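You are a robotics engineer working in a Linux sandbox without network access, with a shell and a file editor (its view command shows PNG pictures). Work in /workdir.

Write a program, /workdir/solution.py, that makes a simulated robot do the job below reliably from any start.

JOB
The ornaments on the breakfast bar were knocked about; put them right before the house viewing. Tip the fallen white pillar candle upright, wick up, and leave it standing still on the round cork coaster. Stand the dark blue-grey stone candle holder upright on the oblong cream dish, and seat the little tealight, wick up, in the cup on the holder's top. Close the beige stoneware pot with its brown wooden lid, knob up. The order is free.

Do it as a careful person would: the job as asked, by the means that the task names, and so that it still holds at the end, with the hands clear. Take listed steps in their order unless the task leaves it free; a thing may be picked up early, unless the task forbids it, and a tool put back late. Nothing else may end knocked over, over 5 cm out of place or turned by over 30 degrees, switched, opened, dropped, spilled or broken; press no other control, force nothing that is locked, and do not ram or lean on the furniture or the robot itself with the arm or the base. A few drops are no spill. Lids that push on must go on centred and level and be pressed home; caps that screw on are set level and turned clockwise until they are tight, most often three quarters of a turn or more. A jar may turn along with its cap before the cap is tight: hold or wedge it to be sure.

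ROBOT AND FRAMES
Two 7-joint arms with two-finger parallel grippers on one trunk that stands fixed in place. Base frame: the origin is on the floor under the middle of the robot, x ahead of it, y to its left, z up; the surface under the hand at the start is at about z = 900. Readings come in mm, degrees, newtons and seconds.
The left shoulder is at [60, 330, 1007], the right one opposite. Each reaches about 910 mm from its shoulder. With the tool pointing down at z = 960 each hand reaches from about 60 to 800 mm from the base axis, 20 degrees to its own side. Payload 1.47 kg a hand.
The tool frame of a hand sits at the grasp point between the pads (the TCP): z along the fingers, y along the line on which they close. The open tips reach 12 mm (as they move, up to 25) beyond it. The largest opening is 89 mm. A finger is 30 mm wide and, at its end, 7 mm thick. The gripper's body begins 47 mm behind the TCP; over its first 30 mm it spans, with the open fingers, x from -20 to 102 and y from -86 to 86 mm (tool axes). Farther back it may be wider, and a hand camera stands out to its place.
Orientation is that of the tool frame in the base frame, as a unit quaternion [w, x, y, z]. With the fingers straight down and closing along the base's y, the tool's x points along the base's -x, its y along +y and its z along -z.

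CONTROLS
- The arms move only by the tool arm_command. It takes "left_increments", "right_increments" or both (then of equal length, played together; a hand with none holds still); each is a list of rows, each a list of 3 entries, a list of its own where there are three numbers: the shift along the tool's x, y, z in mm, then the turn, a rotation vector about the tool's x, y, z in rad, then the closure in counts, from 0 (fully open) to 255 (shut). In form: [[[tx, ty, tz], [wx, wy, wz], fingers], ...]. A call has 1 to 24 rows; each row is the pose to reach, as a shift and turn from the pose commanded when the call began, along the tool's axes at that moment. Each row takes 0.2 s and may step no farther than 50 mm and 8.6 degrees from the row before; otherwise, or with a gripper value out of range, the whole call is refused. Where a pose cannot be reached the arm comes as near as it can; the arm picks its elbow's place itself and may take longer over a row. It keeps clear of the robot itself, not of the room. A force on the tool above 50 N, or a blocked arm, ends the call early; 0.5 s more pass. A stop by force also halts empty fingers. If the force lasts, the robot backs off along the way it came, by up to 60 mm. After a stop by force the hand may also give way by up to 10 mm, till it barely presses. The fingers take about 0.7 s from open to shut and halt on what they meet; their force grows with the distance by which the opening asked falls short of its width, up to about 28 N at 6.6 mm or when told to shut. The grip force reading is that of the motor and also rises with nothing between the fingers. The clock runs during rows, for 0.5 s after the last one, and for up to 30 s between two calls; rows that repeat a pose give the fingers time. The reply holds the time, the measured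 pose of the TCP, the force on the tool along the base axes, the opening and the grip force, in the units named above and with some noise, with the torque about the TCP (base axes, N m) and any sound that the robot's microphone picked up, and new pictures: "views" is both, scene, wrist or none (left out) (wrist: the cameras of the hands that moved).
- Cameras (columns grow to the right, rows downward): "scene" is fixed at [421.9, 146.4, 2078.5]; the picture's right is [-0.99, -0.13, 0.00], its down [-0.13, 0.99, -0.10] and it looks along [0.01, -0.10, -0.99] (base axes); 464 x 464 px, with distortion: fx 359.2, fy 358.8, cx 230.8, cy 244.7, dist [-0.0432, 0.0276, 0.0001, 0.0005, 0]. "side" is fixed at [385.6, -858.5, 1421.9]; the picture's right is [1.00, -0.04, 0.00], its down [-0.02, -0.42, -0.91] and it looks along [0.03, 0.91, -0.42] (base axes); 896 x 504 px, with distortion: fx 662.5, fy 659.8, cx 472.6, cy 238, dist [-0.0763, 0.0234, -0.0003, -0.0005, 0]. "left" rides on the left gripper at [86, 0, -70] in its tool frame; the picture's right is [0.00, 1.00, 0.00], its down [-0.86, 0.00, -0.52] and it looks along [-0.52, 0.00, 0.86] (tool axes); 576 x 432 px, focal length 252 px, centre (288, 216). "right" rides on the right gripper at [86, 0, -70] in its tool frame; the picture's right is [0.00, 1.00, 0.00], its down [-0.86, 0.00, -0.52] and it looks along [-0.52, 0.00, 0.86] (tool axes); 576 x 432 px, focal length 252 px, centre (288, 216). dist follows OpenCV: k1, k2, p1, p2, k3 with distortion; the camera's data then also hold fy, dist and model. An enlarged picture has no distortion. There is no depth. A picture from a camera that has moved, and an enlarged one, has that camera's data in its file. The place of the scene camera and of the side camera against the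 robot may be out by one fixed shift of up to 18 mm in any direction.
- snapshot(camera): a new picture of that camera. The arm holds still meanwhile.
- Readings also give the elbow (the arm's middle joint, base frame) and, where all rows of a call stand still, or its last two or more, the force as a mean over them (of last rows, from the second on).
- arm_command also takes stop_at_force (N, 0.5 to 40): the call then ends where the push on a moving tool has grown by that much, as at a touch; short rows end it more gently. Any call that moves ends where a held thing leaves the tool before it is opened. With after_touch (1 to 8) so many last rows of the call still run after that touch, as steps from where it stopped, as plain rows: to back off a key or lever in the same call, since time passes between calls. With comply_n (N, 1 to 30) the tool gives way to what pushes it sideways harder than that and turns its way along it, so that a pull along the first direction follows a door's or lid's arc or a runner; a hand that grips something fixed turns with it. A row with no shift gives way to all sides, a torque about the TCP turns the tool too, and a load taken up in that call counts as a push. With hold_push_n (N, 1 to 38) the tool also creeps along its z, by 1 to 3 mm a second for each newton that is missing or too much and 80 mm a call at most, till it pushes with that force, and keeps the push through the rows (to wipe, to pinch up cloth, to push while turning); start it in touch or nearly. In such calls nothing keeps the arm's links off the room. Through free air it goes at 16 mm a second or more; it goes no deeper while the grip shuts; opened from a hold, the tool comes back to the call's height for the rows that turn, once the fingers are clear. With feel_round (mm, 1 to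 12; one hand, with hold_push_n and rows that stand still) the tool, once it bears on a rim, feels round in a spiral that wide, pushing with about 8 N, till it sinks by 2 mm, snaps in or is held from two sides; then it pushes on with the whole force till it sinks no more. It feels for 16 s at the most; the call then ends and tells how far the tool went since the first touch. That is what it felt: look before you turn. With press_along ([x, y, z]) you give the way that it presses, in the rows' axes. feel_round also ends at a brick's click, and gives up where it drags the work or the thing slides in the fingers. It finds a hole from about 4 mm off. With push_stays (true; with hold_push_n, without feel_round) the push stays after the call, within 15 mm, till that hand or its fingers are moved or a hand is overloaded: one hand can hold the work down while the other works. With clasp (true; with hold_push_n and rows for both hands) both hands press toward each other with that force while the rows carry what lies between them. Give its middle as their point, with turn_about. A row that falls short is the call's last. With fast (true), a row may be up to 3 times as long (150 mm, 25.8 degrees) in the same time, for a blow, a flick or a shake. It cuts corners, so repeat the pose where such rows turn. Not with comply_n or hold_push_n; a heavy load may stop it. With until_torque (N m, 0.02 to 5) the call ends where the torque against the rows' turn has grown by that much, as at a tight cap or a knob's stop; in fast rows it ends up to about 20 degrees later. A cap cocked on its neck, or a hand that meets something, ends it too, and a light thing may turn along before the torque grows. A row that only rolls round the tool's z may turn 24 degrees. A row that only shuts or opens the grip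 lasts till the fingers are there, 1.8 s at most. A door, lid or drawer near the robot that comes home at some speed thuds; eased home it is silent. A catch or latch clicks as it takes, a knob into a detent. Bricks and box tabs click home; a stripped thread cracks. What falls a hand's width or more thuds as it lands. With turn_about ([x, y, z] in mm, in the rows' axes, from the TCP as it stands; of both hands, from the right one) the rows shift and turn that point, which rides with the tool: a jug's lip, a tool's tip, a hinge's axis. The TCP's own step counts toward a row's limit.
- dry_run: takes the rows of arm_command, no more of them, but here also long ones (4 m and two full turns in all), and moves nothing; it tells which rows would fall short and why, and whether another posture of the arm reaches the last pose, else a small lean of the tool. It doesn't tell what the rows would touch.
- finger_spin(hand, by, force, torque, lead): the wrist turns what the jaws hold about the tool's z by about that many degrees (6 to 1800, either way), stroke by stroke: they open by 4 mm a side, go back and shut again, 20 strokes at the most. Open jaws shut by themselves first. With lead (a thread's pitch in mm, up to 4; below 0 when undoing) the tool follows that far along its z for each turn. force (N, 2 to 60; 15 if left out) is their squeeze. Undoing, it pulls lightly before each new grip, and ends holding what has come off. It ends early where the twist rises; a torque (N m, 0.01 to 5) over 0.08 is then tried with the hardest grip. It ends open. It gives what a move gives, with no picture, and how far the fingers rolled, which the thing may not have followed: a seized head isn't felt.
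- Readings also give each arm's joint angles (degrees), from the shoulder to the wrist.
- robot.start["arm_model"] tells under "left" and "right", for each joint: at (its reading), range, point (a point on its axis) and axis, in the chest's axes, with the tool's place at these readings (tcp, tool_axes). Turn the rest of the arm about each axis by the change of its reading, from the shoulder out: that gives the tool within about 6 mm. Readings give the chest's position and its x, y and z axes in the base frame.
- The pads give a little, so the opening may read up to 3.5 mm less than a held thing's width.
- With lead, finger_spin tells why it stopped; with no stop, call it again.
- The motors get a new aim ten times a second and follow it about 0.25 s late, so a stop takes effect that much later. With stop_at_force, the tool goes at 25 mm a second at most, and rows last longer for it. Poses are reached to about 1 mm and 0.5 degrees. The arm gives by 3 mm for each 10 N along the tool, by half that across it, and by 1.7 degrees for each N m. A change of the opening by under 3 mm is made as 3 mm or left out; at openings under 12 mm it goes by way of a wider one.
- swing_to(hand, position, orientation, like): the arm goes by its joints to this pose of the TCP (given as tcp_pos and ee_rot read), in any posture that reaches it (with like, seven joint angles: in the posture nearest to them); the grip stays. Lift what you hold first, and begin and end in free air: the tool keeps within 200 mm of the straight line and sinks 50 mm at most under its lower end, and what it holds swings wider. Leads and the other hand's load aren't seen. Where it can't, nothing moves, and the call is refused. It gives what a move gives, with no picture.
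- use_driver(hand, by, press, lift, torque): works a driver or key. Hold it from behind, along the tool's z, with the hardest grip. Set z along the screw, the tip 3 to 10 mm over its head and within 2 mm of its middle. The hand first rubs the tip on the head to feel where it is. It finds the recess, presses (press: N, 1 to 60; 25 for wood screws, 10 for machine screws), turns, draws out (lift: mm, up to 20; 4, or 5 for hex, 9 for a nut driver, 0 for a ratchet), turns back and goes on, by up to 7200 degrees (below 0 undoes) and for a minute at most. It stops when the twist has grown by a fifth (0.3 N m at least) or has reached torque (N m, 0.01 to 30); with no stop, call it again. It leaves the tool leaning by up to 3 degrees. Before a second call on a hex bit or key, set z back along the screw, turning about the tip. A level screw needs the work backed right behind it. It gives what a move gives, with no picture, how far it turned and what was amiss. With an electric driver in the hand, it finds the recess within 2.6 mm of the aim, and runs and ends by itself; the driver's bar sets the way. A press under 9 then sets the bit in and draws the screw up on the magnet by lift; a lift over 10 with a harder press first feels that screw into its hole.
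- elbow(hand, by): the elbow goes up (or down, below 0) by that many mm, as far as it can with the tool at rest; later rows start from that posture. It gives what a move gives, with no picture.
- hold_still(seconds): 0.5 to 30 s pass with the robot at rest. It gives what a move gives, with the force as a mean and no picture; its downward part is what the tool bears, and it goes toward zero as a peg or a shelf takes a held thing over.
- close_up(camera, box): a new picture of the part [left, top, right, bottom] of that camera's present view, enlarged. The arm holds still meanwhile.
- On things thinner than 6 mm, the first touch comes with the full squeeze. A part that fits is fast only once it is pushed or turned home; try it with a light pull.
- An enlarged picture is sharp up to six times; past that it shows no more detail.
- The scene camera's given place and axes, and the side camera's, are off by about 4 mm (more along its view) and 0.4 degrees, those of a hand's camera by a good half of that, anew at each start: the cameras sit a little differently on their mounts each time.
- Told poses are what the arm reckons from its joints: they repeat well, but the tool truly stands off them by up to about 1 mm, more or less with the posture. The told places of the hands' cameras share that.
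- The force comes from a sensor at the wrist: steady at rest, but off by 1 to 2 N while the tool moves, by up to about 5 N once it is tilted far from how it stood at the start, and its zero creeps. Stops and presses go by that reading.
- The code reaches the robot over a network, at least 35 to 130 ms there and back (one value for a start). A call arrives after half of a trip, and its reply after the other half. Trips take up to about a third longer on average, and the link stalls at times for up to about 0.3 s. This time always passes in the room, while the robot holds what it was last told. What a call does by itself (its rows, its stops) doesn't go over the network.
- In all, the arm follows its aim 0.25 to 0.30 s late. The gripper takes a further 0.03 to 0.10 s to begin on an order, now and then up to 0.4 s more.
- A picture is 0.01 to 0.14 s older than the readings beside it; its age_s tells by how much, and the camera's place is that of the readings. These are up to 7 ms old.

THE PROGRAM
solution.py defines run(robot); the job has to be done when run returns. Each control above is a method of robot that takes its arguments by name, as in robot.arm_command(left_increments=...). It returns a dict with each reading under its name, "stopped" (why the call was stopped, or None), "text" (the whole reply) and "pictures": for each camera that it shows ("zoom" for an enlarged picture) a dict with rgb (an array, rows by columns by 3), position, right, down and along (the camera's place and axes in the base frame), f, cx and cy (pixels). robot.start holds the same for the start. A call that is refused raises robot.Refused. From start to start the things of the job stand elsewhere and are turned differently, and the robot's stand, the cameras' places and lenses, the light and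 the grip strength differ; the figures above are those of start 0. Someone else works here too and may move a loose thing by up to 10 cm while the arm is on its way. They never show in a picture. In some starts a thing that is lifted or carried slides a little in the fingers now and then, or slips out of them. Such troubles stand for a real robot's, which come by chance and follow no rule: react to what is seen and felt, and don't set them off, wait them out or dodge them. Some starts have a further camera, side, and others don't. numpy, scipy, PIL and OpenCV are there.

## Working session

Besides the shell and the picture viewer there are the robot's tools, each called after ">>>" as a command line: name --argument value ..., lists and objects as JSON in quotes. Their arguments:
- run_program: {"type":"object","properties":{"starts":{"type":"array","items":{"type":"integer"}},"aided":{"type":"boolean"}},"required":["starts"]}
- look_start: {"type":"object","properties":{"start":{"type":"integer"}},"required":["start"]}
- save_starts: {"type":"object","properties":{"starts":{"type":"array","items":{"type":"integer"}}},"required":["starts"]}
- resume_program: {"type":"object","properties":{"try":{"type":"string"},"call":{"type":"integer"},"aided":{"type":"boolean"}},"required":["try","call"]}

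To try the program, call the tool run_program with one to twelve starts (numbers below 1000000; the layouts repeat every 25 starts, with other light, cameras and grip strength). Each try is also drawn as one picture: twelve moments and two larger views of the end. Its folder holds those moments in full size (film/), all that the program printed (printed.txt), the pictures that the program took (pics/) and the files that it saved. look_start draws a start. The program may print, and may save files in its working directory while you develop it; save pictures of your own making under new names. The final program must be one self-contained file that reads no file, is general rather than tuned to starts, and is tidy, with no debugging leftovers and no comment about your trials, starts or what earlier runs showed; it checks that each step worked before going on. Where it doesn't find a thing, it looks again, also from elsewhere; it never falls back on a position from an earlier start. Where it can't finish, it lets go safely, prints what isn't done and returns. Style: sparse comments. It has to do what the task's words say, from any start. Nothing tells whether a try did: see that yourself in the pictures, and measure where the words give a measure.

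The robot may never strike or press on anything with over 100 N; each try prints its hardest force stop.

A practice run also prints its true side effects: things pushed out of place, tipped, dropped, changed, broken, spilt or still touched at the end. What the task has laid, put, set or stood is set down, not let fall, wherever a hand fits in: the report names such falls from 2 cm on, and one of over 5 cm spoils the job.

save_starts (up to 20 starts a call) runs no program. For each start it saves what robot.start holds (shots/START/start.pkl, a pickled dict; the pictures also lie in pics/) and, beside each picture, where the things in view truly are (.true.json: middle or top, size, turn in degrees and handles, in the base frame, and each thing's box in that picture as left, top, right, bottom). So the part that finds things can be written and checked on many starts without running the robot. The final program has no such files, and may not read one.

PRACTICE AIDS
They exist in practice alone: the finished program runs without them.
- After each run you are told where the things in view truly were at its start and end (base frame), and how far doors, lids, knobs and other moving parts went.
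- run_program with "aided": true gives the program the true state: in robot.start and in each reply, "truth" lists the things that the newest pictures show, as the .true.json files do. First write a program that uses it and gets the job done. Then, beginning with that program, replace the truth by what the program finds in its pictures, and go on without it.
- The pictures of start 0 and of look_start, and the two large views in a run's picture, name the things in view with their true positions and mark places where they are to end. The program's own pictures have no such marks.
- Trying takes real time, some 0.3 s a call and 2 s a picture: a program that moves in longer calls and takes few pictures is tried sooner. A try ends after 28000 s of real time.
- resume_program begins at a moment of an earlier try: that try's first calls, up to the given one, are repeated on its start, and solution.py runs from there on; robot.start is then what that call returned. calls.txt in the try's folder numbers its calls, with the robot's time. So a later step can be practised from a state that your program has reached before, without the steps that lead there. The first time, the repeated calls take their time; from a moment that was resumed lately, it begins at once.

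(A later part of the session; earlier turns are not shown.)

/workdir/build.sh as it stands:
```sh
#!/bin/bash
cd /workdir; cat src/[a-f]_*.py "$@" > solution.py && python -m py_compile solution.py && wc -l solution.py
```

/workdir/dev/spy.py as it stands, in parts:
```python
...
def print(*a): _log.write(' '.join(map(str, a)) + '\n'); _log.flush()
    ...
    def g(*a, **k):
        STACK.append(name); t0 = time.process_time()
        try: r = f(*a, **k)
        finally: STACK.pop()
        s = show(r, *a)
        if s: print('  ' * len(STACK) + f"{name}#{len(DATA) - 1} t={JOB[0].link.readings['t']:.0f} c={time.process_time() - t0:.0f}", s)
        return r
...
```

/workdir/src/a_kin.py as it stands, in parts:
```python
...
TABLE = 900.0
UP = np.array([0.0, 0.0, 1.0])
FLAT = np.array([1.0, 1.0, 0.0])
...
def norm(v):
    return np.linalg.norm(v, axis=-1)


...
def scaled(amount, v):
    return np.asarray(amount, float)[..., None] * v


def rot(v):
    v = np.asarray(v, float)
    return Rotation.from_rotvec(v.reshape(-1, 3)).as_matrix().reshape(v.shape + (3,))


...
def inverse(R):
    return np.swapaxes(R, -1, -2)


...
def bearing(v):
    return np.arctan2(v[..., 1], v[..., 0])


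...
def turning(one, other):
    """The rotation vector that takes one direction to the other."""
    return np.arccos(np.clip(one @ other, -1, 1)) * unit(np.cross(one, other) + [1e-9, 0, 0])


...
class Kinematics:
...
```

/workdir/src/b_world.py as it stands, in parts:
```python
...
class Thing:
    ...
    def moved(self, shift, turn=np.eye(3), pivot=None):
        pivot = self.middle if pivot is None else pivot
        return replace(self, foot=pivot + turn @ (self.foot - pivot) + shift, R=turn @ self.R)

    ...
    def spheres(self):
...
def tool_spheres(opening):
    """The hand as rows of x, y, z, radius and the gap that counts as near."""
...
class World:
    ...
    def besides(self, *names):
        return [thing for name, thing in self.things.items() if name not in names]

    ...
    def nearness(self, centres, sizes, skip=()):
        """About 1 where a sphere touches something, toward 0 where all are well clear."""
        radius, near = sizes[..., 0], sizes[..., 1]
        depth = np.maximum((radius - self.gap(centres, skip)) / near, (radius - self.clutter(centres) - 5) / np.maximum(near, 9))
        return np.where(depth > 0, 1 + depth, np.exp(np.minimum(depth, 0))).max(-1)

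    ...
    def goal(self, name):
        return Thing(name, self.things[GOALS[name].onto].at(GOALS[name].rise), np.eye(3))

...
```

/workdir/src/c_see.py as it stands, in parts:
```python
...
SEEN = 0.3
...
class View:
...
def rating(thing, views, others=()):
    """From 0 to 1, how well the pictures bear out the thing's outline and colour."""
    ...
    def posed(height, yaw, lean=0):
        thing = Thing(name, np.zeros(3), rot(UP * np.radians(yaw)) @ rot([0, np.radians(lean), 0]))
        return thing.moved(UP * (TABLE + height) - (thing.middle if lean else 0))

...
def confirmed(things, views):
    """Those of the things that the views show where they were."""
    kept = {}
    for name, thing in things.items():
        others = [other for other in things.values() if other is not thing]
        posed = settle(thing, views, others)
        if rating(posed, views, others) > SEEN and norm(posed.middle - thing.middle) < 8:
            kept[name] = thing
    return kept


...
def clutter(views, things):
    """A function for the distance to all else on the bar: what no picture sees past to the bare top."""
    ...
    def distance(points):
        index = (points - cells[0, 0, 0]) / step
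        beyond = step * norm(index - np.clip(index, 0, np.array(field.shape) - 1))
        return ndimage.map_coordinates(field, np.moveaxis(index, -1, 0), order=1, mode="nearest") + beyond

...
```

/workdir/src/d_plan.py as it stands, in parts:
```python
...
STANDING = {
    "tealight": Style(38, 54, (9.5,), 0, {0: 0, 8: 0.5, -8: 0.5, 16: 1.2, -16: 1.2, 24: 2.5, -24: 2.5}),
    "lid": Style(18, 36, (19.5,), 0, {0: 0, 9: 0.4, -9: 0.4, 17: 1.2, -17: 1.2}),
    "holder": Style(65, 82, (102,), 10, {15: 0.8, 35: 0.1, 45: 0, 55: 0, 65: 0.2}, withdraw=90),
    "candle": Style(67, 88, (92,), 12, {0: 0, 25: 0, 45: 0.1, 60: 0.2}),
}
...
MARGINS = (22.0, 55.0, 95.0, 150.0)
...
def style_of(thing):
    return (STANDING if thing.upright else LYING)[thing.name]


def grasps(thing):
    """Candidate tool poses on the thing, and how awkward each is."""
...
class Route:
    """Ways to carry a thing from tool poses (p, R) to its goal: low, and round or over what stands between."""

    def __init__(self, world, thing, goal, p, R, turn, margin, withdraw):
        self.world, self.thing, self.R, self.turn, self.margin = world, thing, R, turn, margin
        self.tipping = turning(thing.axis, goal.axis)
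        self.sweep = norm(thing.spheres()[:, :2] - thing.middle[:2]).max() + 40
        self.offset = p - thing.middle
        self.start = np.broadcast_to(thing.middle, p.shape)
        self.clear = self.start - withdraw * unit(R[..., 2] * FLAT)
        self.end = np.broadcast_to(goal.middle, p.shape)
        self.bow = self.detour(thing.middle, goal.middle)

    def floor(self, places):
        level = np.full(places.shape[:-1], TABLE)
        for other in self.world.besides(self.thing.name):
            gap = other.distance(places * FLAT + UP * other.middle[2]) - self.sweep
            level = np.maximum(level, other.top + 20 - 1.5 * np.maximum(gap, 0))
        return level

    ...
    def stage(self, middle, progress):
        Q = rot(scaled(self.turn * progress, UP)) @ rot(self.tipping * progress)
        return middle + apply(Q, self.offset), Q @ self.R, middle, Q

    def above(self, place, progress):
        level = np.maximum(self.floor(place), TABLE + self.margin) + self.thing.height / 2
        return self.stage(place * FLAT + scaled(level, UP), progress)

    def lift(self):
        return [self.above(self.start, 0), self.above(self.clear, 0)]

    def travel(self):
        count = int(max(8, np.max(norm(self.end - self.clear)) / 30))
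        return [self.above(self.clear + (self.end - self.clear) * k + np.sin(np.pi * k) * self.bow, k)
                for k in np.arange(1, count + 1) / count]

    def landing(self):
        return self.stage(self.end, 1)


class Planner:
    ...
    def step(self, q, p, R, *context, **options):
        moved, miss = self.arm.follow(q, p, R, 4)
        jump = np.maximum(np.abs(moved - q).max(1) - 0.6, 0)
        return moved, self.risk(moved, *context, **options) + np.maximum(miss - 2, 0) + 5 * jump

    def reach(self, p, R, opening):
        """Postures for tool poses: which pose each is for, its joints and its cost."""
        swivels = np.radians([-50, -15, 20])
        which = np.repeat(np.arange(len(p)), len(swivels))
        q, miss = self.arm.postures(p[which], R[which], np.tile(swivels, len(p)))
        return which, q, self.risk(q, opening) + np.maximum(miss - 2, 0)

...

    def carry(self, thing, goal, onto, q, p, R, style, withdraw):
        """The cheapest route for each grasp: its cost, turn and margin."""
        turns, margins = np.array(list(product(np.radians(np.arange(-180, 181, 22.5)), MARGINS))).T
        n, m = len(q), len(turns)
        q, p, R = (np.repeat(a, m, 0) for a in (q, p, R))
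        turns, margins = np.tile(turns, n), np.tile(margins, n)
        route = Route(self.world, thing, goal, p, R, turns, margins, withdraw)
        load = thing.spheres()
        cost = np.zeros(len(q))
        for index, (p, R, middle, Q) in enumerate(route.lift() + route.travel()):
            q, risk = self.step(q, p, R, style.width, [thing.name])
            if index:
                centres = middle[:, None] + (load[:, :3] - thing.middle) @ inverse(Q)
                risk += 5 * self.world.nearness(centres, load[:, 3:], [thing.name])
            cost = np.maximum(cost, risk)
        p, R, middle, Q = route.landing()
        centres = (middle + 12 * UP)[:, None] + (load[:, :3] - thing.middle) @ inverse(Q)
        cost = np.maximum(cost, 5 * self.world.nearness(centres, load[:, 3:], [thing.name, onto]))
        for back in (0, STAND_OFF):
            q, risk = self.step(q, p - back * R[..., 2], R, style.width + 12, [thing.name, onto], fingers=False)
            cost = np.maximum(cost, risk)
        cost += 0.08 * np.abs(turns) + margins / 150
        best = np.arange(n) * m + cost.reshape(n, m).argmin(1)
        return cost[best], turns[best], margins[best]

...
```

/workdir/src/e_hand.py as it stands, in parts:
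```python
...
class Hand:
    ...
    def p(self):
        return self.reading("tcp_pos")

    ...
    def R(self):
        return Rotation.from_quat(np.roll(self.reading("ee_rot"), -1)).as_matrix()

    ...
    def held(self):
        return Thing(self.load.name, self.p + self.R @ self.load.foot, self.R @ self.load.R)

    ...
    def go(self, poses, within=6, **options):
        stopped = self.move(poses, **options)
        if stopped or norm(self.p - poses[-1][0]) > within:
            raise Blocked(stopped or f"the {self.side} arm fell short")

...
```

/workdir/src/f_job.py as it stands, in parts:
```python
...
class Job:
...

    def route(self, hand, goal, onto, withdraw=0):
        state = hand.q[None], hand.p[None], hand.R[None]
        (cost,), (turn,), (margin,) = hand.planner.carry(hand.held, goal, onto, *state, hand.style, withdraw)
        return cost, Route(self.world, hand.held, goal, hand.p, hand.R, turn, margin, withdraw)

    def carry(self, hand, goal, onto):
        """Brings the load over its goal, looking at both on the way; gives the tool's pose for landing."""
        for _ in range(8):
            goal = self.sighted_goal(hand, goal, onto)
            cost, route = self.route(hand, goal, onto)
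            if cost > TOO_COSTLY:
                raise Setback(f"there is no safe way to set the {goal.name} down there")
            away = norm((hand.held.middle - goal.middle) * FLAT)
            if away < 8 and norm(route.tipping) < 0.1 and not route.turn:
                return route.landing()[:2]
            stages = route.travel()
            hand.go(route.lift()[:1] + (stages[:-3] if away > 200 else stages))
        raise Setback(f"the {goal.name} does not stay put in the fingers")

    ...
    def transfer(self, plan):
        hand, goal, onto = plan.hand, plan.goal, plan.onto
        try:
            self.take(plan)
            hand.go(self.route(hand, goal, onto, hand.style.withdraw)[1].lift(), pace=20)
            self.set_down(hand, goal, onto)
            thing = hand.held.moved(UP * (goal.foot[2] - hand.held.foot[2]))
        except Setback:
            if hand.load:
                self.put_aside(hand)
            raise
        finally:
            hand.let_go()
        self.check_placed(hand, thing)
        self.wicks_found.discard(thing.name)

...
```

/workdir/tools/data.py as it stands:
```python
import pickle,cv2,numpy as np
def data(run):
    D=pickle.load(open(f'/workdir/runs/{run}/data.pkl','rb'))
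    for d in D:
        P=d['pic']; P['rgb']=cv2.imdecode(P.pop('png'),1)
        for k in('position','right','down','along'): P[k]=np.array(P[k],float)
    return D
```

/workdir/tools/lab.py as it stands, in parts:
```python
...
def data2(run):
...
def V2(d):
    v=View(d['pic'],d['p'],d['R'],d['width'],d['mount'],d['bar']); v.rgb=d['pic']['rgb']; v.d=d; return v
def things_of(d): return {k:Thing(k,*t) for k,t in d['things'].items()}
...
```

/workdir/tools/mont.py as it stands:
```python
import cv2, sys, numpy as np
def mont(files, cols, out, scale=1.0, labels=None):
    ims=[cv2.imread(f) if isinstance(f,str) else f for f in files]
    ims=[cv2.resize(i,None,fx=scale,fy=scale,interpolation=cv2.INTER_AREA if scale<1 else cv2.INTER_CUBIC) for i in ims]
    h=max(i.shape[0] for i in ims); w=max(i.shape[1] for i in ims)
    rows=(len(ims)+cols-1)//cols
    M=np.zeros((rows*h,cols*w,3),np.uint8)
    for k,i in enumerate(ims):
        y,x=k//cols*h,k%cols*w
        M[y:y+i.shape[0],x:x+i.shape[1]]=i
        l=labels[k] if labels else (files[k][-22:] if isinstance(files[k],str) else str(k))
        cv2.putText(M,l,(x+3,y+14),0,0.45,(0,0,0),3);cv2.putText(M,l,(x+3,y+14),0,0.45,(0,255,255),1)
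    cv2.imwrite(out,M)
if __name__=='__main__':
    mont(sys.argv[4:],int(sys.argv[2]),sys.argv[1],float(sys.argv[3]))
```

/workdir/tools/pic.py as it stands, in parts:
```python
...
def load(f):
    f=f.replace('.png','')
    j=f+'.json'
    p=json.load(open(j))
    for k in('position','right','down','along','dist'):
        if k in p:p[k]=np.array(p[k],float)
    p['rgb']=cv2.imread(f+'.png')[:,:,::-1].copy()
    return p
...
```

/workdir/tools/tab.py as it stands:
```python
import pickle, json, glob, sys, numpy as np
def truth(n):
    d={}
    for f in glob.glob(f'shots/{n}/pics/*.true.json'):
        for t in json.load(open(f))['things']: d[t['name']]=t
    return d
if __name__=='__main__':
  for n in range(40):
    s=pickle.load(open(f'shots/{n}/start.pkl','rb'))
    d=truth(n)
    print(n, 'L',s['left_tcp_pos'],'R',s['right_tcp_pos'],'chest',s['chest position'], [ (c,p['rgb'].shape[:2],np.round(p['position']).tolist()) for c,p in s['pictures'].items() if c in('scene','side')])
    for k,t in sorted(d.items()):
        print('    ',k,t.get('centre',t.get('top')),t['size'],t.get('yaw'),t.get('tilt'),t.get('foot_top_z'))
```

```bash
cd /workdir && cat > tools/brief.sh <<'E'
#!/bin/bash
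# brief.sh RUN [pattern]
for d in /workdir/runs/$1_start*; do echo "--- $(basename $d)"; grep -E "${2:-next_plan|Setback|lower#|check_placed|put_aside|Not done|Trace|Error}" $d/log.txt | sed -e 's/ c=[0-9]*//' -e 's/^ *//' | cut -c1-150; done
E
chmod +x tools/brief.sh; tools/brief.sh 014; tools/brief.sh 014 "wick_|confirmed" | sed -e 's/axis.*facing/f/' | head -70
```

```text
--- 014_start1
next_plan#13 t=57 == candle>coaster left cost 0.7 yaw -90 tilt 32
lower#20 t=118 True foot [-0.1 -0.2 -0.1] lean 0.3
check_placed#21 t=121 0.52 in place True candle [516.7 289.3 965.3] lean 1.0 ERR [0.7 1.3 0.3] true tilt 0
next_plan#30 t=172 == lid>pot left cost 1.5 yaw -60 tilt 9
lower#37 t=215 True foot [0.7 0.5 0.4] lean 0.1
check_placed#38 t=218 0.57 in place True lid [316.  427.3 985.8] lean 0.6 ERR [ 0.   0.3 -0.2] true tilt 0
next_plan#44 t=269 == holder>dish right cost 5.3 yaw -0 tilt 45
lower#51 t=306 True foot [ 1.2 -0.   0.8] lean 0.3
check_placed#52 t=310 0.51 in place True holder [359.  -92.7 967.9] lean 0.9 ERR [ 1.   1.3 -0.1] true tilt 0
next_plan#58 t=360 == tealight>holder right cost 0.3 yaw 0 tilt 0
lower#64 t=395 True foot [-1.6  0.1  9.5] lean 1.7 tip 0.7
check_placed#65 t=398 0.53 in place True tealight [ 358.2  -94.3 1020. ] lean 0.8 ERR [ 0.2  0.7 -2. ] true tilt 0
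--- 014_start18
next_plan#17 t=117 == candle>coaster left cost 1.3 yaw -92 tilt 17
lower#24 t=155 True foot [-0.1  0.7 -0.4] lean 0.3
check_placed#25 t=159 0.49 in place True candle [471.4 245.4 966.1] lean 0.9 ERR [0.4 0.4 1.1] true tilt 0
next_plan#30 t=168 == lid>pot right cost 0.7 yaw 15 tilt 0
lower#37 t=204 True foot [-0.   0.3 -0.6] lean 0.8
check_placed#38 t=207 0.62 in place True lid [519.1  60.6 987.4] lean 0.1 ERR [ 0.1 -1.4  1.4] true tilt 0
next_plan#44 t=255 == holder>dish right cost 6.5 yaw -2 tilt 55
lower#51 t=291 True foot [ 0.   0.1 -0.8] lean 0.3
check_placed#52 t=295 0.60 in place True holder [ 338.7 -154.8  967.9] lean 0.2 ERR [-0.3 -0.8 -0.1] true tilt 0
next_plan#54 t=304 == tealight>holder right cost 1.7 yaw 30 tilt 16
Setback: the tealight is not where it was seen
next_plan#62 t=379 == tealight>holder left cost 3.5 yaw 30 tilt 24
lower#69 t=419 True foot [-1.6  1.9  7.4] lean 5.1 tip 0.1
check_placed#70 t=423 0.70 in place True tealight [ 338.  -153.3 1020.2] lean 5.1 ERR [-1.  -0.3 -1.8] true tilt 0
--- 014_start21
next_plan#13 t=57 == candle>coaster left cost 0.4 yaw -92 tilt 32
lower#20 t=117 True foot [-0.1 -0.6  0.6] lean 0.2
check_placed#21 t=121 0.50 in place True candle [526.6 249.5 965.1] lean 0.1 ERR [-0.4  1.5  0.1] true tilt 0
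next_plan#26 t=130 == lid>pot left cost 1.7 yaw -45 tilt 9
lower#33 t=175 True foot [-0.3  0.3 -0.7] lean 0.4
check_placed#34 t=179 0.57 in place True lid [491.8 415.4 986.2] lean 1.1 ERR [-0.2 -0.6  0.2] true tilt 0
next_plan#40 t=230 == holder>dish right cost 14.0 yaw 1 tilt 55
lower#47 t=271 True foot [0.7 0.8 0.6] lean 0.2
check_placed#48 t=275 0.54 in place True holder [ 392.6 -165.3  967.6] lean 0.4 ERR [-0.4  0.7 -0.4] true tilt 0
next_plan#54 t=326 == tealight>holder right cost 0.3 yaw 15 tilt 0
lower#61 t=366 True foot [ 0.5 -0.1 10.4] lean 0.2 tip 1.2
check_placed#62 t=369 0.55 in place True tealight [ 392.5 -165.1 1020.4] lean 0.7 ERR [-0.5 -0.1 -1.6] true tilt 0
--- 014_start3
next_plan#13 t=54 == candle>coaster left cost 0.6 yaw -82 tilt 17
lower#20 t=112 True foot [ 0.1 -0.9  0.4] lean 0.6
check_placed#21 t=116 0.60 in place True candle [470.5 262.7 965.9] lean 0.6 ERR [-0.5  1.7  0.9] true tilt 0
next_plan#30 t=165 == lid>pot left cost 1.5 yaw -60 tilt 9
lower#37 t=208 True foot [ 0.3  0.3 -0.9] lean 0.2
check_placed#38 t=212 0.59 in place True lid [283.  449.3 985. ] lean 1.0 ERR [-1.   0.3 -1. ] true tilt 0
next_plan#44 t=262 == holder>dish right cost 5.6 yaw 1 tilt 55
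lower#53 t=306 True foot [-0.7  0.6  0.4] lean 0.4
check_placed#54 t=309 0.55 in place True holder [501.4  89.  968.1] lean 0.7 ERR [0.4 1.  0.1] true tilt 0
next_plan#60 t=361 == tealight>holder left cost 0.3 yaw 15 tilt 0
lower#67 t=399 True foot [0.5 0.4 9.8] lean 0.2 tip 0.4
check_placed#68 t=402 0.54 in place True tealight [ 500.5   89.3 1019.8] lean 0.5 ERR [-0.5  0.3 -2.2] true tilt 0
--- 014_start1
wick_mark#11 t=57 2.9 f 0.58
wick_vote#11 t=57 candle left vote 1.0
wick_mark#13 t=57 0.6 f 0.59
wick_vote#13 t=57 candle right vote 1.0
confirmed#23 t=130 dish 0.68/1 hold 0.47/3 pot 0.15/1 coas 0.36/1 lid 0.40/2 teal 0.51/1 cand 0.63/1
confirmed#27 t=172 dish 0.75/0 hold 0.54/0 pot 0.47/0 coas 0.47/1 lid 0.48/0 teal 0.55/0 cand 0.62/1
wick_mark#29 t=172 17.8 f 0.78
wick_vote#29 t=172 candle left vote 1.0
wick_vote#30 t=172 candle right vote 0
confirmed#40 t=228 dish 0.68/1 hold 0.47/4 pot 0.00/0 coas 0.37/1 teal 0.48/1 cand 0.63/1 lid 0.53/1
confirmed#44 t=269 dish 0.75/1 hold 0.53/1 pot 0.39/2 coas 0.46/1 teal 0.54/0 cand 0.62/1 lid 0.55/2
confirmed#54 t=319 dish 0.67/1 pot 0.00/0 coas 0.32/1 teal 0.52/0 cand 0.63/1 lid 0.52/1 hold 0.55/3
confirmed#58 t=360 dish 0.73/1 pot 0.35/2 coas 0.45/1 teal 0.57/0 cand 0.61/1 lid 0.56/1 hold 0.58/1
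confirmed#67 t=406 dish 0.68/1 pot 0.00/0 coas 0.27/3 cand 0.63/1 lid 0.53/1 hold 0.55/3 teal 0.37/0
confirmed#71 t=447 dish 0.75/1 pot 0.37/2 coas 0.48/1 cand 0.62/1 lid 0.56/2 hold 0.56/1 teal 0.56/1
wick_vote#72 t=447 tealight left vote 0
wick_mark#74 t=447 5.6 f 0.69
wick_vote#74 t=447 tealight right vote 1.0
--- 014_start18
wick_vote#10 t=57 candle left vote 0
wick_mark#12 t=57 0.7 f 0.56
wick_vote#12 t=57 candle right vote 1.0
wick_vote#13 t=84 candle left vote 0
wick_vote#14 t=97 candle right vote 0
wick_mark#16 t=107 3.4 f 0.41
wick_vote#16 t=107 candle left vote 1.0
wick_vote#17 t=114 candle right vote 0
confirmed#27 t=168 dish 0.68/1 hold 0.48/2 pot 0.42/1 coas 0.43/2 lid 0.45/3 teal 0.56/2 cand 0.66/1
wick_mark#29 t=168 17.5 f 0.79
wick_vote#29 t=168 candle left vote 1.0
wick_vote#30 t=168 candle right vote 0
confirmed#40 t=214 dish 0.69/2 hold 0.50/2 pot 0.28/3 coas 0.44/2 teal 0.54/3 cand 0.65/1 lid 0.54/3
confirmed#44 t=255 dish 0.71/1 hold 0.51/0 pot 0.38/1 coas 0.52/1 teal 0.53/1 cand 0.67/1 lid 0.52/2
confirmed#54 t=304 dish 0.64/1 pot 0.30/4 coas 0.44/2 teal 0.55/3 cand 0.65/1 lid 0.55/4 hold 0.57/3
confirmed#58 t=338 dish 0.66/1 pot 0.31/4 coas 0.44/2 cand 0.65/1 lid 0.55/3 hold 0.57/3
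confirmed#62 t=379 dish 0.74/1 pot 0.37/2 coas 0.51/1 cand 0.67/1 lid 0.52/2 hold 0.56/2
confirmed#72 t=430 dish 0.65/1 pot 0.29/5 coas 0.44/2 cand 0.65/2 lid 0.53/3 hold 0.56/2 teal 0.42/3
confirmed#76 t=471 dish 0.72/1 pot 0.36/2 coas 0.51/0 cand 0.67/1 lid 0.52/2 hold 0.55/2 teal 0.48/2
wick_vote#77 t=471 tealight left vote 0
wick_mark#79 t=471 2.2 f 0.80
wick_vote#79 t=471 tealight right vote 1.0
--- 014_start21
wick_mark#11 t=57 3.3 f 0.56
wick_vote#11 t=57 candle left vote 1.0
wick_mark#13 t=57 0.8 f 0.60
wick_vote#13 t=57 candle right vote 1.0
confirmed#23 t=130 dish 0.68/2 hold 0.47/4 pot 0.44/0 coas 0.30/1 lid 0.43/5 teal 0.49/1 cand 0.63/2
wick_mark#25 t=130 17.4 f 0.75
wick_vote#25 t=130 candle left vote 1.0
wick_vote#26 t=130 candle right vote 0
confirmed#36 t=188 dish 0.68/1 hold 0.46/3 pot 0.38/1 coas 0.26/2 teal 0.48/1 cand 0.63/2 lid 0.56/2
confirmed#40 t=230 dish 0.74/0 hold 0.49/1 pot 0.38/1 coas 0.45/1 teal 0.62/0 cand 0.62/3 lid 0.52/2
confirmed#50 t=284 dish 0.65/4 pot 0.33/1 coas 0.26/2 teal 0.49/1 cand 0.62/2 lid 0.54/2 hold 0.57/4
confirmed#54 t=326 dish 0.70/2 pot 0.37/0 coas 0.48/1 teal 0.63/0 cand 0.62/2 lid 0.52/2 hold 0.55/2
confirmed#64 t=377 dish 0.65/3 pot 0.35/1 coas 0.30/2 cand 0.63/2 lid 0.55/2 hold 0.56/3 teal 0.49/3
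wick_vote#65 t=377 tealight left vote 0
wick_mark#67 t=377 4.0 f 0.76
wick_vote#67 t=377 tealight right vote 1.0
--- 014_start3
wick_mark#11 t=54 9.1 f 0.84
wick_vote#11 t=54 candle left vote 1.0
wick_mark#13 t=54 0.8 f 0.32
wick_vote#13 t=54 candle right vote 1.0
confirmed#23 t=124 dish 0.67/3 hold 0.46/1 pot 0.26/2 coas 0.41/4 lid 0.39/3 teal 0.70/2 cand 0.60/4
confirmed#27 t=165 dish 0.64/1 hold 0.50/1 pot 0.46/1 coas 0.45/3 lid 0.45/1 teal 0.53/1 cand 0.55/2
wick_mark#29 t=165 17.4 f 0.81
wick_vote#29 t=165 candle left vote 1.0
wick_vote#30 t=165 candle right vote 0
confirmed#40 t=221 dish 0.66/3 hold 0.48/1 pot 0.00/0 coas 0.33/4 teal 0.71/2 cand 0.59/3 lid 0.53/1
```

View /workdir/runs/014_start21/film.png

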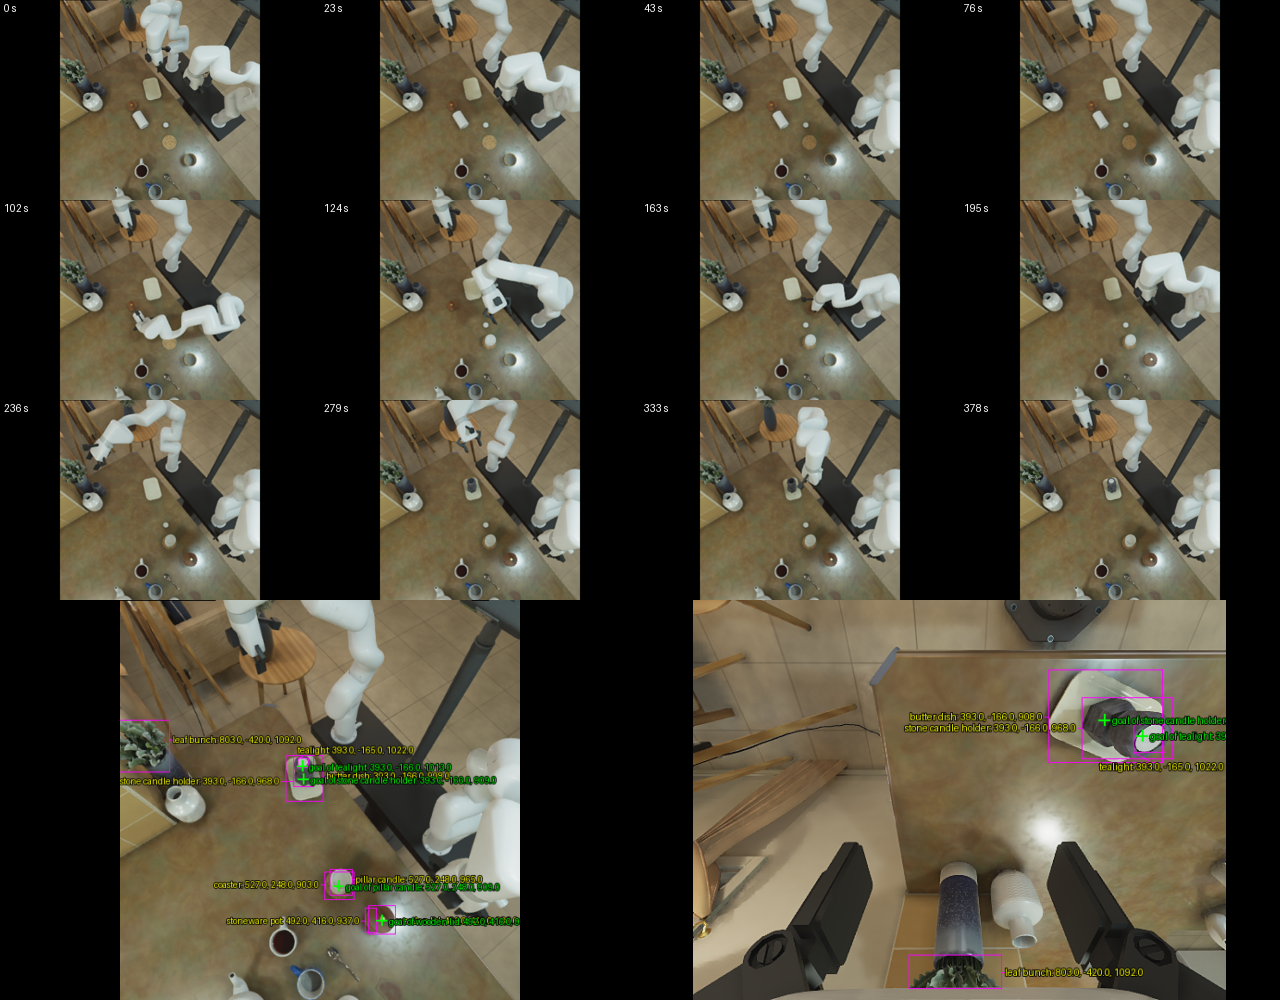

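```bash
cd /workdir && export OMP_NUM_THREADS=1 && cat > dev/t18.py <<'E'
exec(open('/workdir/tools/lab.py').read())
s=pickle.load(open('shots/0/start.pkl','rb'))
STANDING['holder'].tilts={45:0,55:0,65:0,75:0}
for a in sys.argv[1:]:
    D=data2(a); V=[V2(d) for d in D if not d['zoom'] and d['tag']=='survey'][2:8]; W=World(); W.things=things_of([d for d in D if 'wick' in d['tag']][0])
    W.clutter=clutter(V,W.besides()); P=Planner(W,Kinematics(s['arm_model']['right'],s['chest position']))
    for n in('candle','lid'): W.things[n]=W.goal(n)
    th=W.things['holder']; st=style_of(th); p,R,e=grasps(th); S=tool_spheres(st.opening)
    print(a,len(V),th.foot)
    for i in range(len(p)):
        y=np.degrees(bearing(R[i,:,0]))
        if abs(y)>50: continue
        c=p[i]+S[:,:3]@R[i].T; g=W.clutter(c)-S[:,3]; k=g.argmin()
        w,q,cost=P.reach(p[i:i+1],R[i:i+1],st.opening); j=cost.argmin()
        cc=P.carry(th,W.goal('holder'),'dish',q[j:j+1],p[i:i+1],R[i:i+1],st,st.withdraw)
        print(f"  y{y:.0f} t{np.degrees(np.arcsin(R[i,2,0])):.0f} gap {g[k]:.0f} sphere {S[k,:4]} cam {g[-2]:.0f} reach {cost[j]:.1f} carry {cc[0][0]:.1f}")
E
python dev/t18.py 014_start21 014_start18 014_start1; cat dev/t10.py
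```

```text
014_start21 6 [ 734.94 -371.47  899.37]
  y-44 t45 gap -33 sphere [  0.   -69.   -47.34  12.  ] cam -3 reach 20.7 carry 15.2
  y-44 t55 gap -43 sphere [  0.   -69.   -47.34  12.  ] cam 17 reach 26.1 carry 15.3
  y-44 t65 gap -51 sphere [  0.   -69.   -47.34  12.  ] cam 31 reach 30.8 carry 15.5
  y-44 t75 gap -58 sphere [  0.   -69.   -47.34  12.  ] cam 18 reach 34.2 carry 16.7
  y1 t45 gap -30 sphere [  0.   -55.   -25.34  14.  ] cam -3 reach 18.8 carry 13.3
  y1 t55 gap -27 sphere [  0.   -55.   -25.34  14.  ] cam 11 reach 17.4 carry 12.8
  y1 t65 gap -25 sphere [  0.   -55.   -25.34  14.  ] cam 25 reach 16.3 carry 12.9
  y1 t75 gap -24 sphere [  0.   -55.   -25.34  14.  ] cam 40 reach 15.7 carry 12.9
  y46 t45 gap -31 sphere [  0.    71.   -65.34  12.  ] cam -3 reach 19.6 carry 24.5
  y46 t55 gap -31 sphere [  0.    55.   -25.34  14.  ] cam -3 reach 19.2 carry 20.4
  y46 t65 gap -28 sphere [  0.    55.   -25.34  14.  ] cam -3 reach 18.0 carry 18.2
  y46 t75 gap -27 sphere [  0.    55.   -25.34  14.  ] cam 2 reach 17.2 carry 17.3
014_start18 6 [ 683.39 -421.49  900.32]
  y-47 t45 gap -38 sphere [  0. -28. -69.  22.] cam -2 reach 23.2 carry 23.6
  y-47 t55 gap -46 sphere [  0.   -69.   -47.34  12.  ] cam -1 reach 28.0 carry 22.2
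  y-47 t65 gap -53 sphere [  0.   -69.   -47.34  12.  ] cam -14 reach 31.7 carry 23.7
  y-47 t75 gap -56 sphere [  0.   -69.   -47.34  12.  ] cam -16 reach 33.1 carry 23.3
  y-2 t45 gap -24 sphere [  0.   -55.   -25.34  14.  ] cam -2 reach 15.8 carry 14.2
  y-2 t55 gap -19 sphere [  0.   -55.   -25.34  14.  ] cam 12 reach 13.1 carry 12.6
  y-2 t65 gap -15 sphere [  0.   -55.   -25.34  14.  ] cam 17 reach 10.5 carry 11.4
  y-2 t75 gap -12 sphere [  0.   -55.   -25.34  14.  ] cam 28 reach 8.8 carry 10.4
  y43 t45 gap -31 sphere [  0.    55.   -25.34  14.  ] cam -2 reach 19.3 carry 17.9
  y43 t55 gap -29 sphere [  0.    55.   -25.34  14.  ] cam -1 reach 18.5 carry 16.8
  y43 t65 gap -25 sphere [  0.    55.   -25.34  14.  ] cam 2 reach 16.2 carry 16.3
  y43 t75 gap -22 sphere [  0.    55.   -25.34  14.  ] cam 15 reach 14.5 carry 16.3
014_start1 6 [ 686.88 -370.88  899.48]
  y-45 t45 gap -39 sphere [  0. -28. -69.  22.] cam -4 reach 23.8 carry 17.3
  y-45 t55 gap -43 sphere [  0. -28. -69.  22.] cam -11 reach 26.1 carry 17.1
  y-45 t65 gap -52 sphere [  0.   -71.   -65.34  12.  ] cam -27 reach 31.4 carry 17.3
  y-45 t75 gap -57 sphere [  0.   -69.   -47.34  12.  ] cam -22 reach 33.8 carry 17.7
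  y-0 t45 gap -29 sphere [  0.   -55.   -25.34  14.  ] cam -4 reach 18.2 carry 16.5
  y-0 t55 gap -28 sphere [  0.   -55.   -25.34  14.  ] cam 3 reach 17.7 carry 16.9
  y-0 t65 gap -26 sphere [  0.   -55.   -25.34  14.  ] cam 7 reach 16.9 carry 17.1
  y-0 t75 gap -25 sphere [  0.   -55.   -25.34  14.  ] cam 19 reach 16.3 carry 15.1
  y45 t45 gap -41 sphere [  0.    69.   -47.34  12.  ] cam -4 reach 25.0 carry 30.8
  y45 t55 gap -34 sphere [  0.    69.   -47.34  12.  ] cam -10 reach 21.1 carry 27.6
  y45 t65 gap -29 sphere [  0.    55.   -25.34  14.  ] cam -10 reach 18.3 carry 23.9
  y45 t75 gap -24 sphere [  0.    55.   -25.34  14.  ] cam -8 reach 15.4 carry 19.7
exec(open('/workdir/tools/lab.py').read())
ims=[]
for a in sys.argv[1:]:
    D=data2(a); V=[V2(d) for d in D if not d['zoom'] and d['tag'] in('survey','survey/tour')][:6]; T=things_of(D[-1])
    f=clutter(V,list(T.values())); h=T['holder'].foot
    G=grid((200,-600),(950,700),4); H=np.max([(f(G+UP*(TABLE+z))<0)*z for z in range(45,410,10)],0)
    im=cv2.applyColorMap((H/400*255).astype('uint8'),cv2.COLORMAP_TURBO); im[H==0]=0; im=cv2.resize(im,None,fx=2,fy=2,interpolation=0)
    s=cv2.resize((f(G+UP*(TABLE+105))<0).astype('uint8'),None,fx=2,fy=2,interpolation=0); cv2.drawContours(im,cv2.findContours(s,cv2.RETR_LIST,1)[0],-1,(255,0,255),1)
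    px=lambda P:(int((P[1]+600)*.5),int((P[0]-200)*.5))
    for th in T.values(): cv2.circle(im,px(th.middle),int(th.radius*.5),(0,255,0),1)
    for o,r in(((84,82),62),((74,-59),52),((36,652),40),((46,792),40)): cv2.circle(im,px(h[:2]+o),int(r*.5),(255,255,255),1)
    ims.append(im)
mont(ims,3,'dev/m1.png',1,sys.argv[1:])
```

```bash
cd /workdir && export OMP_NUM_THREADS=1 && sed -i "s/\[2:8\]/[4:10]/" dev/t18.py && sed -i "s/d\['tag'\] in('survey','survey\/tour')\]\[:6\]; T=things_of(D\[-1\])/d['tag']=='survey'][4:10]; T=things_of([d for d in D if 'wick' in d['tag']][0])/" dev/t10.py && python dev/t18.py 014_start21 014_start18 014_start1 | grep -v "y-4\|y4"; python dev/t10.py 014_start21 014_start18 014_start1
```

```text
014_start21 6 [ 734.94 -371.47  899.37]
  y1 t45 gap -10 sphere [  9.   -47.5   -3.34   6.5 ] cam 13 reach 8.0 carry 7.3
  y1 t55 gap -9 sphere [  9.   -47.5   -3.34   6.5 ] cam 15 reach 7.3 carry 9.6
  y1 t65 gap -6 sphere [  9.   -47.5   -3.34   6.5 ] cam 23 reach 5.8 carry 9.5
  y1 t75 gap -4 sphere [  9.   -47.5   -3.34   6.5 ] cam 36 reach 4.5 carry 5.1
014_start18 6 [ 683.39 -421.49  900.32]
  y-2 t45 gap -3 sphere [  9.   -47.5   -3.34   6.5 ] cam 7 reach 3.8 carry 3.0
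  y-2 t55 gap -2 sphere [ 11.5  -44.5   11.16   3.5 ] cam 18 reach 3.8 carry 2.7
  y-2 t65 gap -3 sphere [ 11.5  -44.5   11.16   3.5 ] cam 29 reach 3.8 carry 2.8
  y-2 t75 gap -2 sphere [ 11.5  -44.5   11.16   3.5 ] cam 44 reach 3.8 carry 2.8
014_start1 6 [ 686.88 -370.88  899.48]
  y-0 t45 gap 7 sphere [ 11.5  -44.5   11.16   3.5 ] cam 8 reach 1.4 carry 3.0
  y-0 t55 gap 7 sphere [ 11.5  -44.5   11.16   3.5 ] cam 20 reach 1.3 carry 7.3
  y-0 t65 gap 8 sphere [ 11.5  -44.5   11.16   3.5 ] cam 34 reach 1.2 carry 3.6
  y-0 t75 gap 8 sphere [ 11.5  -44.5   11.16   3.5 ] cam 48 reach 1.2 carry 3.6
```

View /workdir/dev/m1.png

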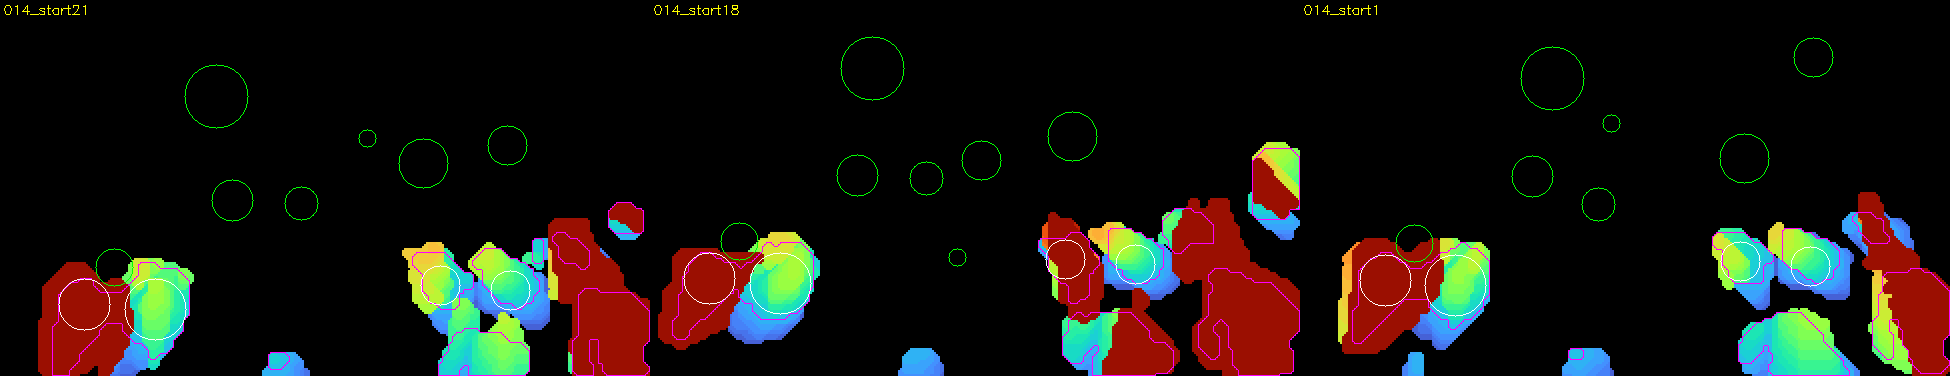

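```bash
cd /workdir && export OMP_NUM_THREADS=1 && cat > dev/t19.py <<'E'
exec(open('/workdir/tools/lab.py').read())
s=pickle.load(open('shots/0/start.pkl','rb'))
STANDING['holder'].tilts={55:0,65:0,75:0}
for a in sys.argv[1:]:
    D=data2(a); V=[V2(d) for d in D if not d['zoom'] and d['tag']=='survey'][4:10]; W=World(); W.things=things_of([d for d in D if 'wick' in d['tag']][0])
    W.clutter=clutter(V,W.besides()); P=Planner(W,Kinematics(s['arm_model']['right'],s['chest position']))
    for n in('candle','lid'): W.things[n]=W.goal(n)
    th=W.things['holder']; st=style_of(th); p,R,e=grasps(th); S=tool_spheres(st.opening); load=th.spheres()
    for i in range(len(p)):
        if abs(np.degrees(bearing(R[i,:,0])))>20: continue
        w,Q,cost=P.reach(p[i:i+1],R[i:i+1],st.opening)
        for j in range(3):
            q=Q[j:j+1]; c,tu,m=P.carry(th,W.goal('holder'),'dish',q,p[i:i+1],R[i:i+1],st,st.withdraw)
            r=Route(W,th,W.goal('holder'),p[i:i+1],R[i:i+1],tu,m,90); o=[]
            for pp,RR,mid,QQ in r.lift()+r.travel()+[r.landing()]:
                q,k=P.step(q,pp,RR,65,['holder']); o.append(f"{k[0]:.1f}/{5*W.nearness(mid[:,None]+(load[:,:3]-th.middle)@inverse(QQ),load[:,3:],['holder','dish'])[0]:.0f}")
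            print(a[-2:],f"t{np.degrees(np.arcsin(R[i,2,0])):.0f} reach {cost[j]:.1f} carry {c[0]:.1f} turn {np.degrees(tu[0]):.0f} m {m[0]}",np.degrees(Q[j]).round(),' '.join(o[:3]+o[-4:]))
print(np.degrees(P.arm.low),np.degrees(P.arm.high))
E
python dev/t19.py 014_start21 014_start1
```

```text
21 t55 reach 7.3 carry 10.7 turn 0 m 22.0 [-25.  17.  18. 119. -26. -10.  17.] 9.4/3 10.5/0 0.0/0 0.7/0 1.1/0 1.6/0 1.7/2
21 t55 reach 7.3 carry 6.7 turn 0 m 150.0 [-26.  16.  25. 120.  12. -10. -19.] 5.7/10 0.0/0 0.0/0 0.3/0 0.4/0 0.4/0 1.2/2
21 t55 reach 7.3 carry 9.6 turn 0 m 22.0 [-21.  17.  27. 114.  54.  -9. -58.] 9.4/3 0.4/0 0.0/0 1.8/0 1.7/0 1.4/0 1.6/2
21 t65 reach 5.8 carry 9.5 turn 0 m 22.0 [-32.  21.  30. 124.   2. -27. -13.] 9.3/3 0.0/0 0.0/0 1.4/0 1.2/0 1.3/0 1.6/2
21 t65 reach 5.8 carry 9.5 turn 0 m 22.0 [-32.  21.  30. 124.   2. -27. -12.] 9.3/3 0.0/0 0.0/0 1.4/0 1.2/0 1.3/0 1.5/2
21 t65 reach 5.8 carry 9.5 turn 0 m 22.0 [-35.  22.  35. 124.   6. -27. -18.] 9.3/3 0.0/0 0.0/0 1.7/0 1.7/0 2.0/0 2.4/2
21 t75 reach 4.5 carry 8.7 turn 68 m 22.0 [-46.  34.  50. 125.   6. -44. -30.] 8.4/3 0.1/0 0.1/0 0.2/0 0.2/0 0.2/0 0.3/2
21 t75 reach 4.5 carry 5.1 turn -45 m 150.0 [-23.  26.  19. 125.  -6. -44.  -5.] 4.1/10 0.0/0 0.0/0 0.3/0 0.1/0 0.1/0 0.1/2
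21 t75 reach 4.5 carry 5.1 turn -22 m 150.0 [  3.  25. -13. 124. -15. -46.  14.] 4.1/10 0.0/0 0.0/0 1.2/0 0.7/0 0.4/0 1.0/2
t1 t55 reach 1.3 carry 7.3 turn 22 m 150.0 [-42.   9.  41. 131.  14. -13. -19.] 6.2/13 0.0/0 0.0/0 0.6/0 0.6/0 0.5/0 1.9/2
t1 t55 reach 1.3 carry 7.3 turn 22 m 150.0 [-38.   9.  35. 131.   4. -13.  -9.] 6.2/13 0.0/0 0.0/0 0.5/0 0.5/0 0.5/0 1.4/2
t1 t55 reach 1.3 carry 19.0 turn 0 m 95.0 [-32.   8.  26. 131. -11. -13.   5.] 18.4/9 0.0/0 0.0/0 2.3/0 2.5/0 2.6/0 9.6/2
t1 t65 reach 1.2 carry 3.5 turn 22 m 22.0 [-48.  16.  48. 135.   9. -31. -19.] 3.3/3 1.3/0 0.1/0 1.7/0 1.4/0 1.2/0 1.6/2
t1 t65 reach 1.2 carry 3.5 turn 45 m 22.0 [-18.  12.  12. 135.  -8. -31.   2.] 3.3/3 0.1/0 0.1/0 0.9/0 0.9/0 0.7/0 1.6/2
t1 t65 reach 1.2 carry 3.6 turn 90 m 22.0 [ 14.  13. -26. 134. -21. -33.  19.] 3.3/3 0.1/0 0.1/0 0.1/0 0.1/0 1.1/0 1.4/2
t1 t75 reach 1.2 carry 3.6 turn 68 m 22.0 [-40.  23.  39. 136.   1. -49. -15.] 3.4/3 0.1/0 0.2/0 1.1/0 0.9/0 0.6/0 0.7/2
t1 t75 reach 1.2 carry 3.6 turn 68 m 22.0 [ -9.  18.   2. 136.  -8. -49.   3.] 3.4/3 0.1/0 0.2/0 0.7/0 0.6/0 0.4/0 0.7/2
t1 t75 reach 1.2 carry 3.6 turn 68 m 22.0 [ 23.  22. -35. 135. -15. -51.  19.] 3.4/3 0.1/0 0.2/0 0.5/0 0.5/0 0.3/0 0.6/2
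[-175. -116. -175.   -3. -175.  -95. -175.] [175. 118. 175. 181. 175. 178. 175.]
```

```bash
cd /workdir && cat > tools/sub.py <<'E'
import os; os.chdir('/workdir')
def sub(f,a,b):
    s=open(f).read(); assert s.count(a)==1,(f,a,s.count(a)); open(f,'w').write(s.replace(a,b))
E
python - <<'E'
exec(open('/workdir/tools/sub.py').read())
sub('src/d_plan.py','{15: 0.8, 35: 0.1, 45: 0, 55: 0, 65: 0.2}','{15: 1.8, 35: 1.4, 50: 1, 65: 0.3, 75: 0}')
sub('src/d_plan.py','''    def above(self, place, progress):
        level = np.maximum(self.floor(place), TABLE + self.margin) + self.thing.height / 2
        return self.stage(place * FLAT + scaled(level, UP), progress)

    def lift(self):
        return [self.above(self.start, 0), self.above(self.clear, 0)]

    def travel(self):
        count = int(max(8, np.max(norm(self.end - self.clear)) / 30))
        return [self.above(self.clear + (self.end - self.clear) * k + np.sin(np.pi * k) * self.bow, k)
                for k in np.arange(1, count + 1) / count]
''','''    def above(self, place, progress, margin):
        level = np.maximum(self.floor(place), TABLE + margin) + self.thing.height / 2
        return self.stage(place * FLAT + scaled(level, UP), progress)

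    def lift(self):
        return [self.above(place, 0, MARGINS[0]) for place in (self.start, self.clear)]

    def travel(self):
        count = int(max(8, np.max(norm(self.end - self.clear)) / 30))
        return [self.above(self.clear + (self.end - self.clear) * k + np.sin(np.pi * k) * self.bow, k, self.margin)
                for k in np.linspace(0, 1, count + 1)]
''')
sub('src/d_plan.py','enumerate(route.lift() + route.travel())','enumerate(route.travel())')
sub('src/f_job.py','hand.go(route.lift()[:1] + (stages[:-3] if away > 200 else stages))','hand.go(stages[:-3] if away > 200 else stages)')
sub('src/f_job.py','''            hand.go(self.route(hand, goal, onto, hand.style.withdraw)[1].lift(), pace=20)
''','''            hand.go(Route(self.world, hand.held, goal, hand.p, hand.R, withdraw=hand.style.withdraw).lift(), pace=20)
''')
sub('src/d_plan.py','p, R, turn, margin, withdraw):','p, R, turn=0, margin=0, withdraw=0):')
sub('src/f_job.py','def route(self, hand, goal, onto, withdraw=0):','def route(self, hand, goal, onto):')
sub('src/f_job.py','*state, hand.style, withdraw)','*state, hand.style)')
sub('src/f_job.py','hand.R, turn, margin, withdraw)','hand.R, turn, margin)')
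sub('src/d_plan.py','q, p, R, style, withdraw):','q, p, R, style, withdraw=0):')
sub('src/c_see.py','''        if rating(posed, views, others) > SEEN and norm(posed.middle - thing.middle) < 8:
            kept[name] = thing
    return kept''','''        if rating(posed, views, others) > 0.7 * SEEN and norm(posed.middle - thing.middle) < 8:
            kept[name] = thing
    # A lid that is seen up on its pot may hide the pot.
    if "lid" in kept and "pot" in things and things["pot"].distance(kept["lid"].foot) < 0:
        kept["pot"] = things["pot"]
    return kept''')
sub('src/f_job.py','''            thing = hand.held.moved(UP * (goal.foot[2] - hand.held.foot[2]))
''','''            R = rot(turning(hand.held.axis, UP)) @ hand.held.R
            thing = Thing(goal.name, hand.held.foot * FLAT + UP * goal.foot[2], R)
''')
E
./build.sh dev/spy.py
```

```text
1351 solution.py
```

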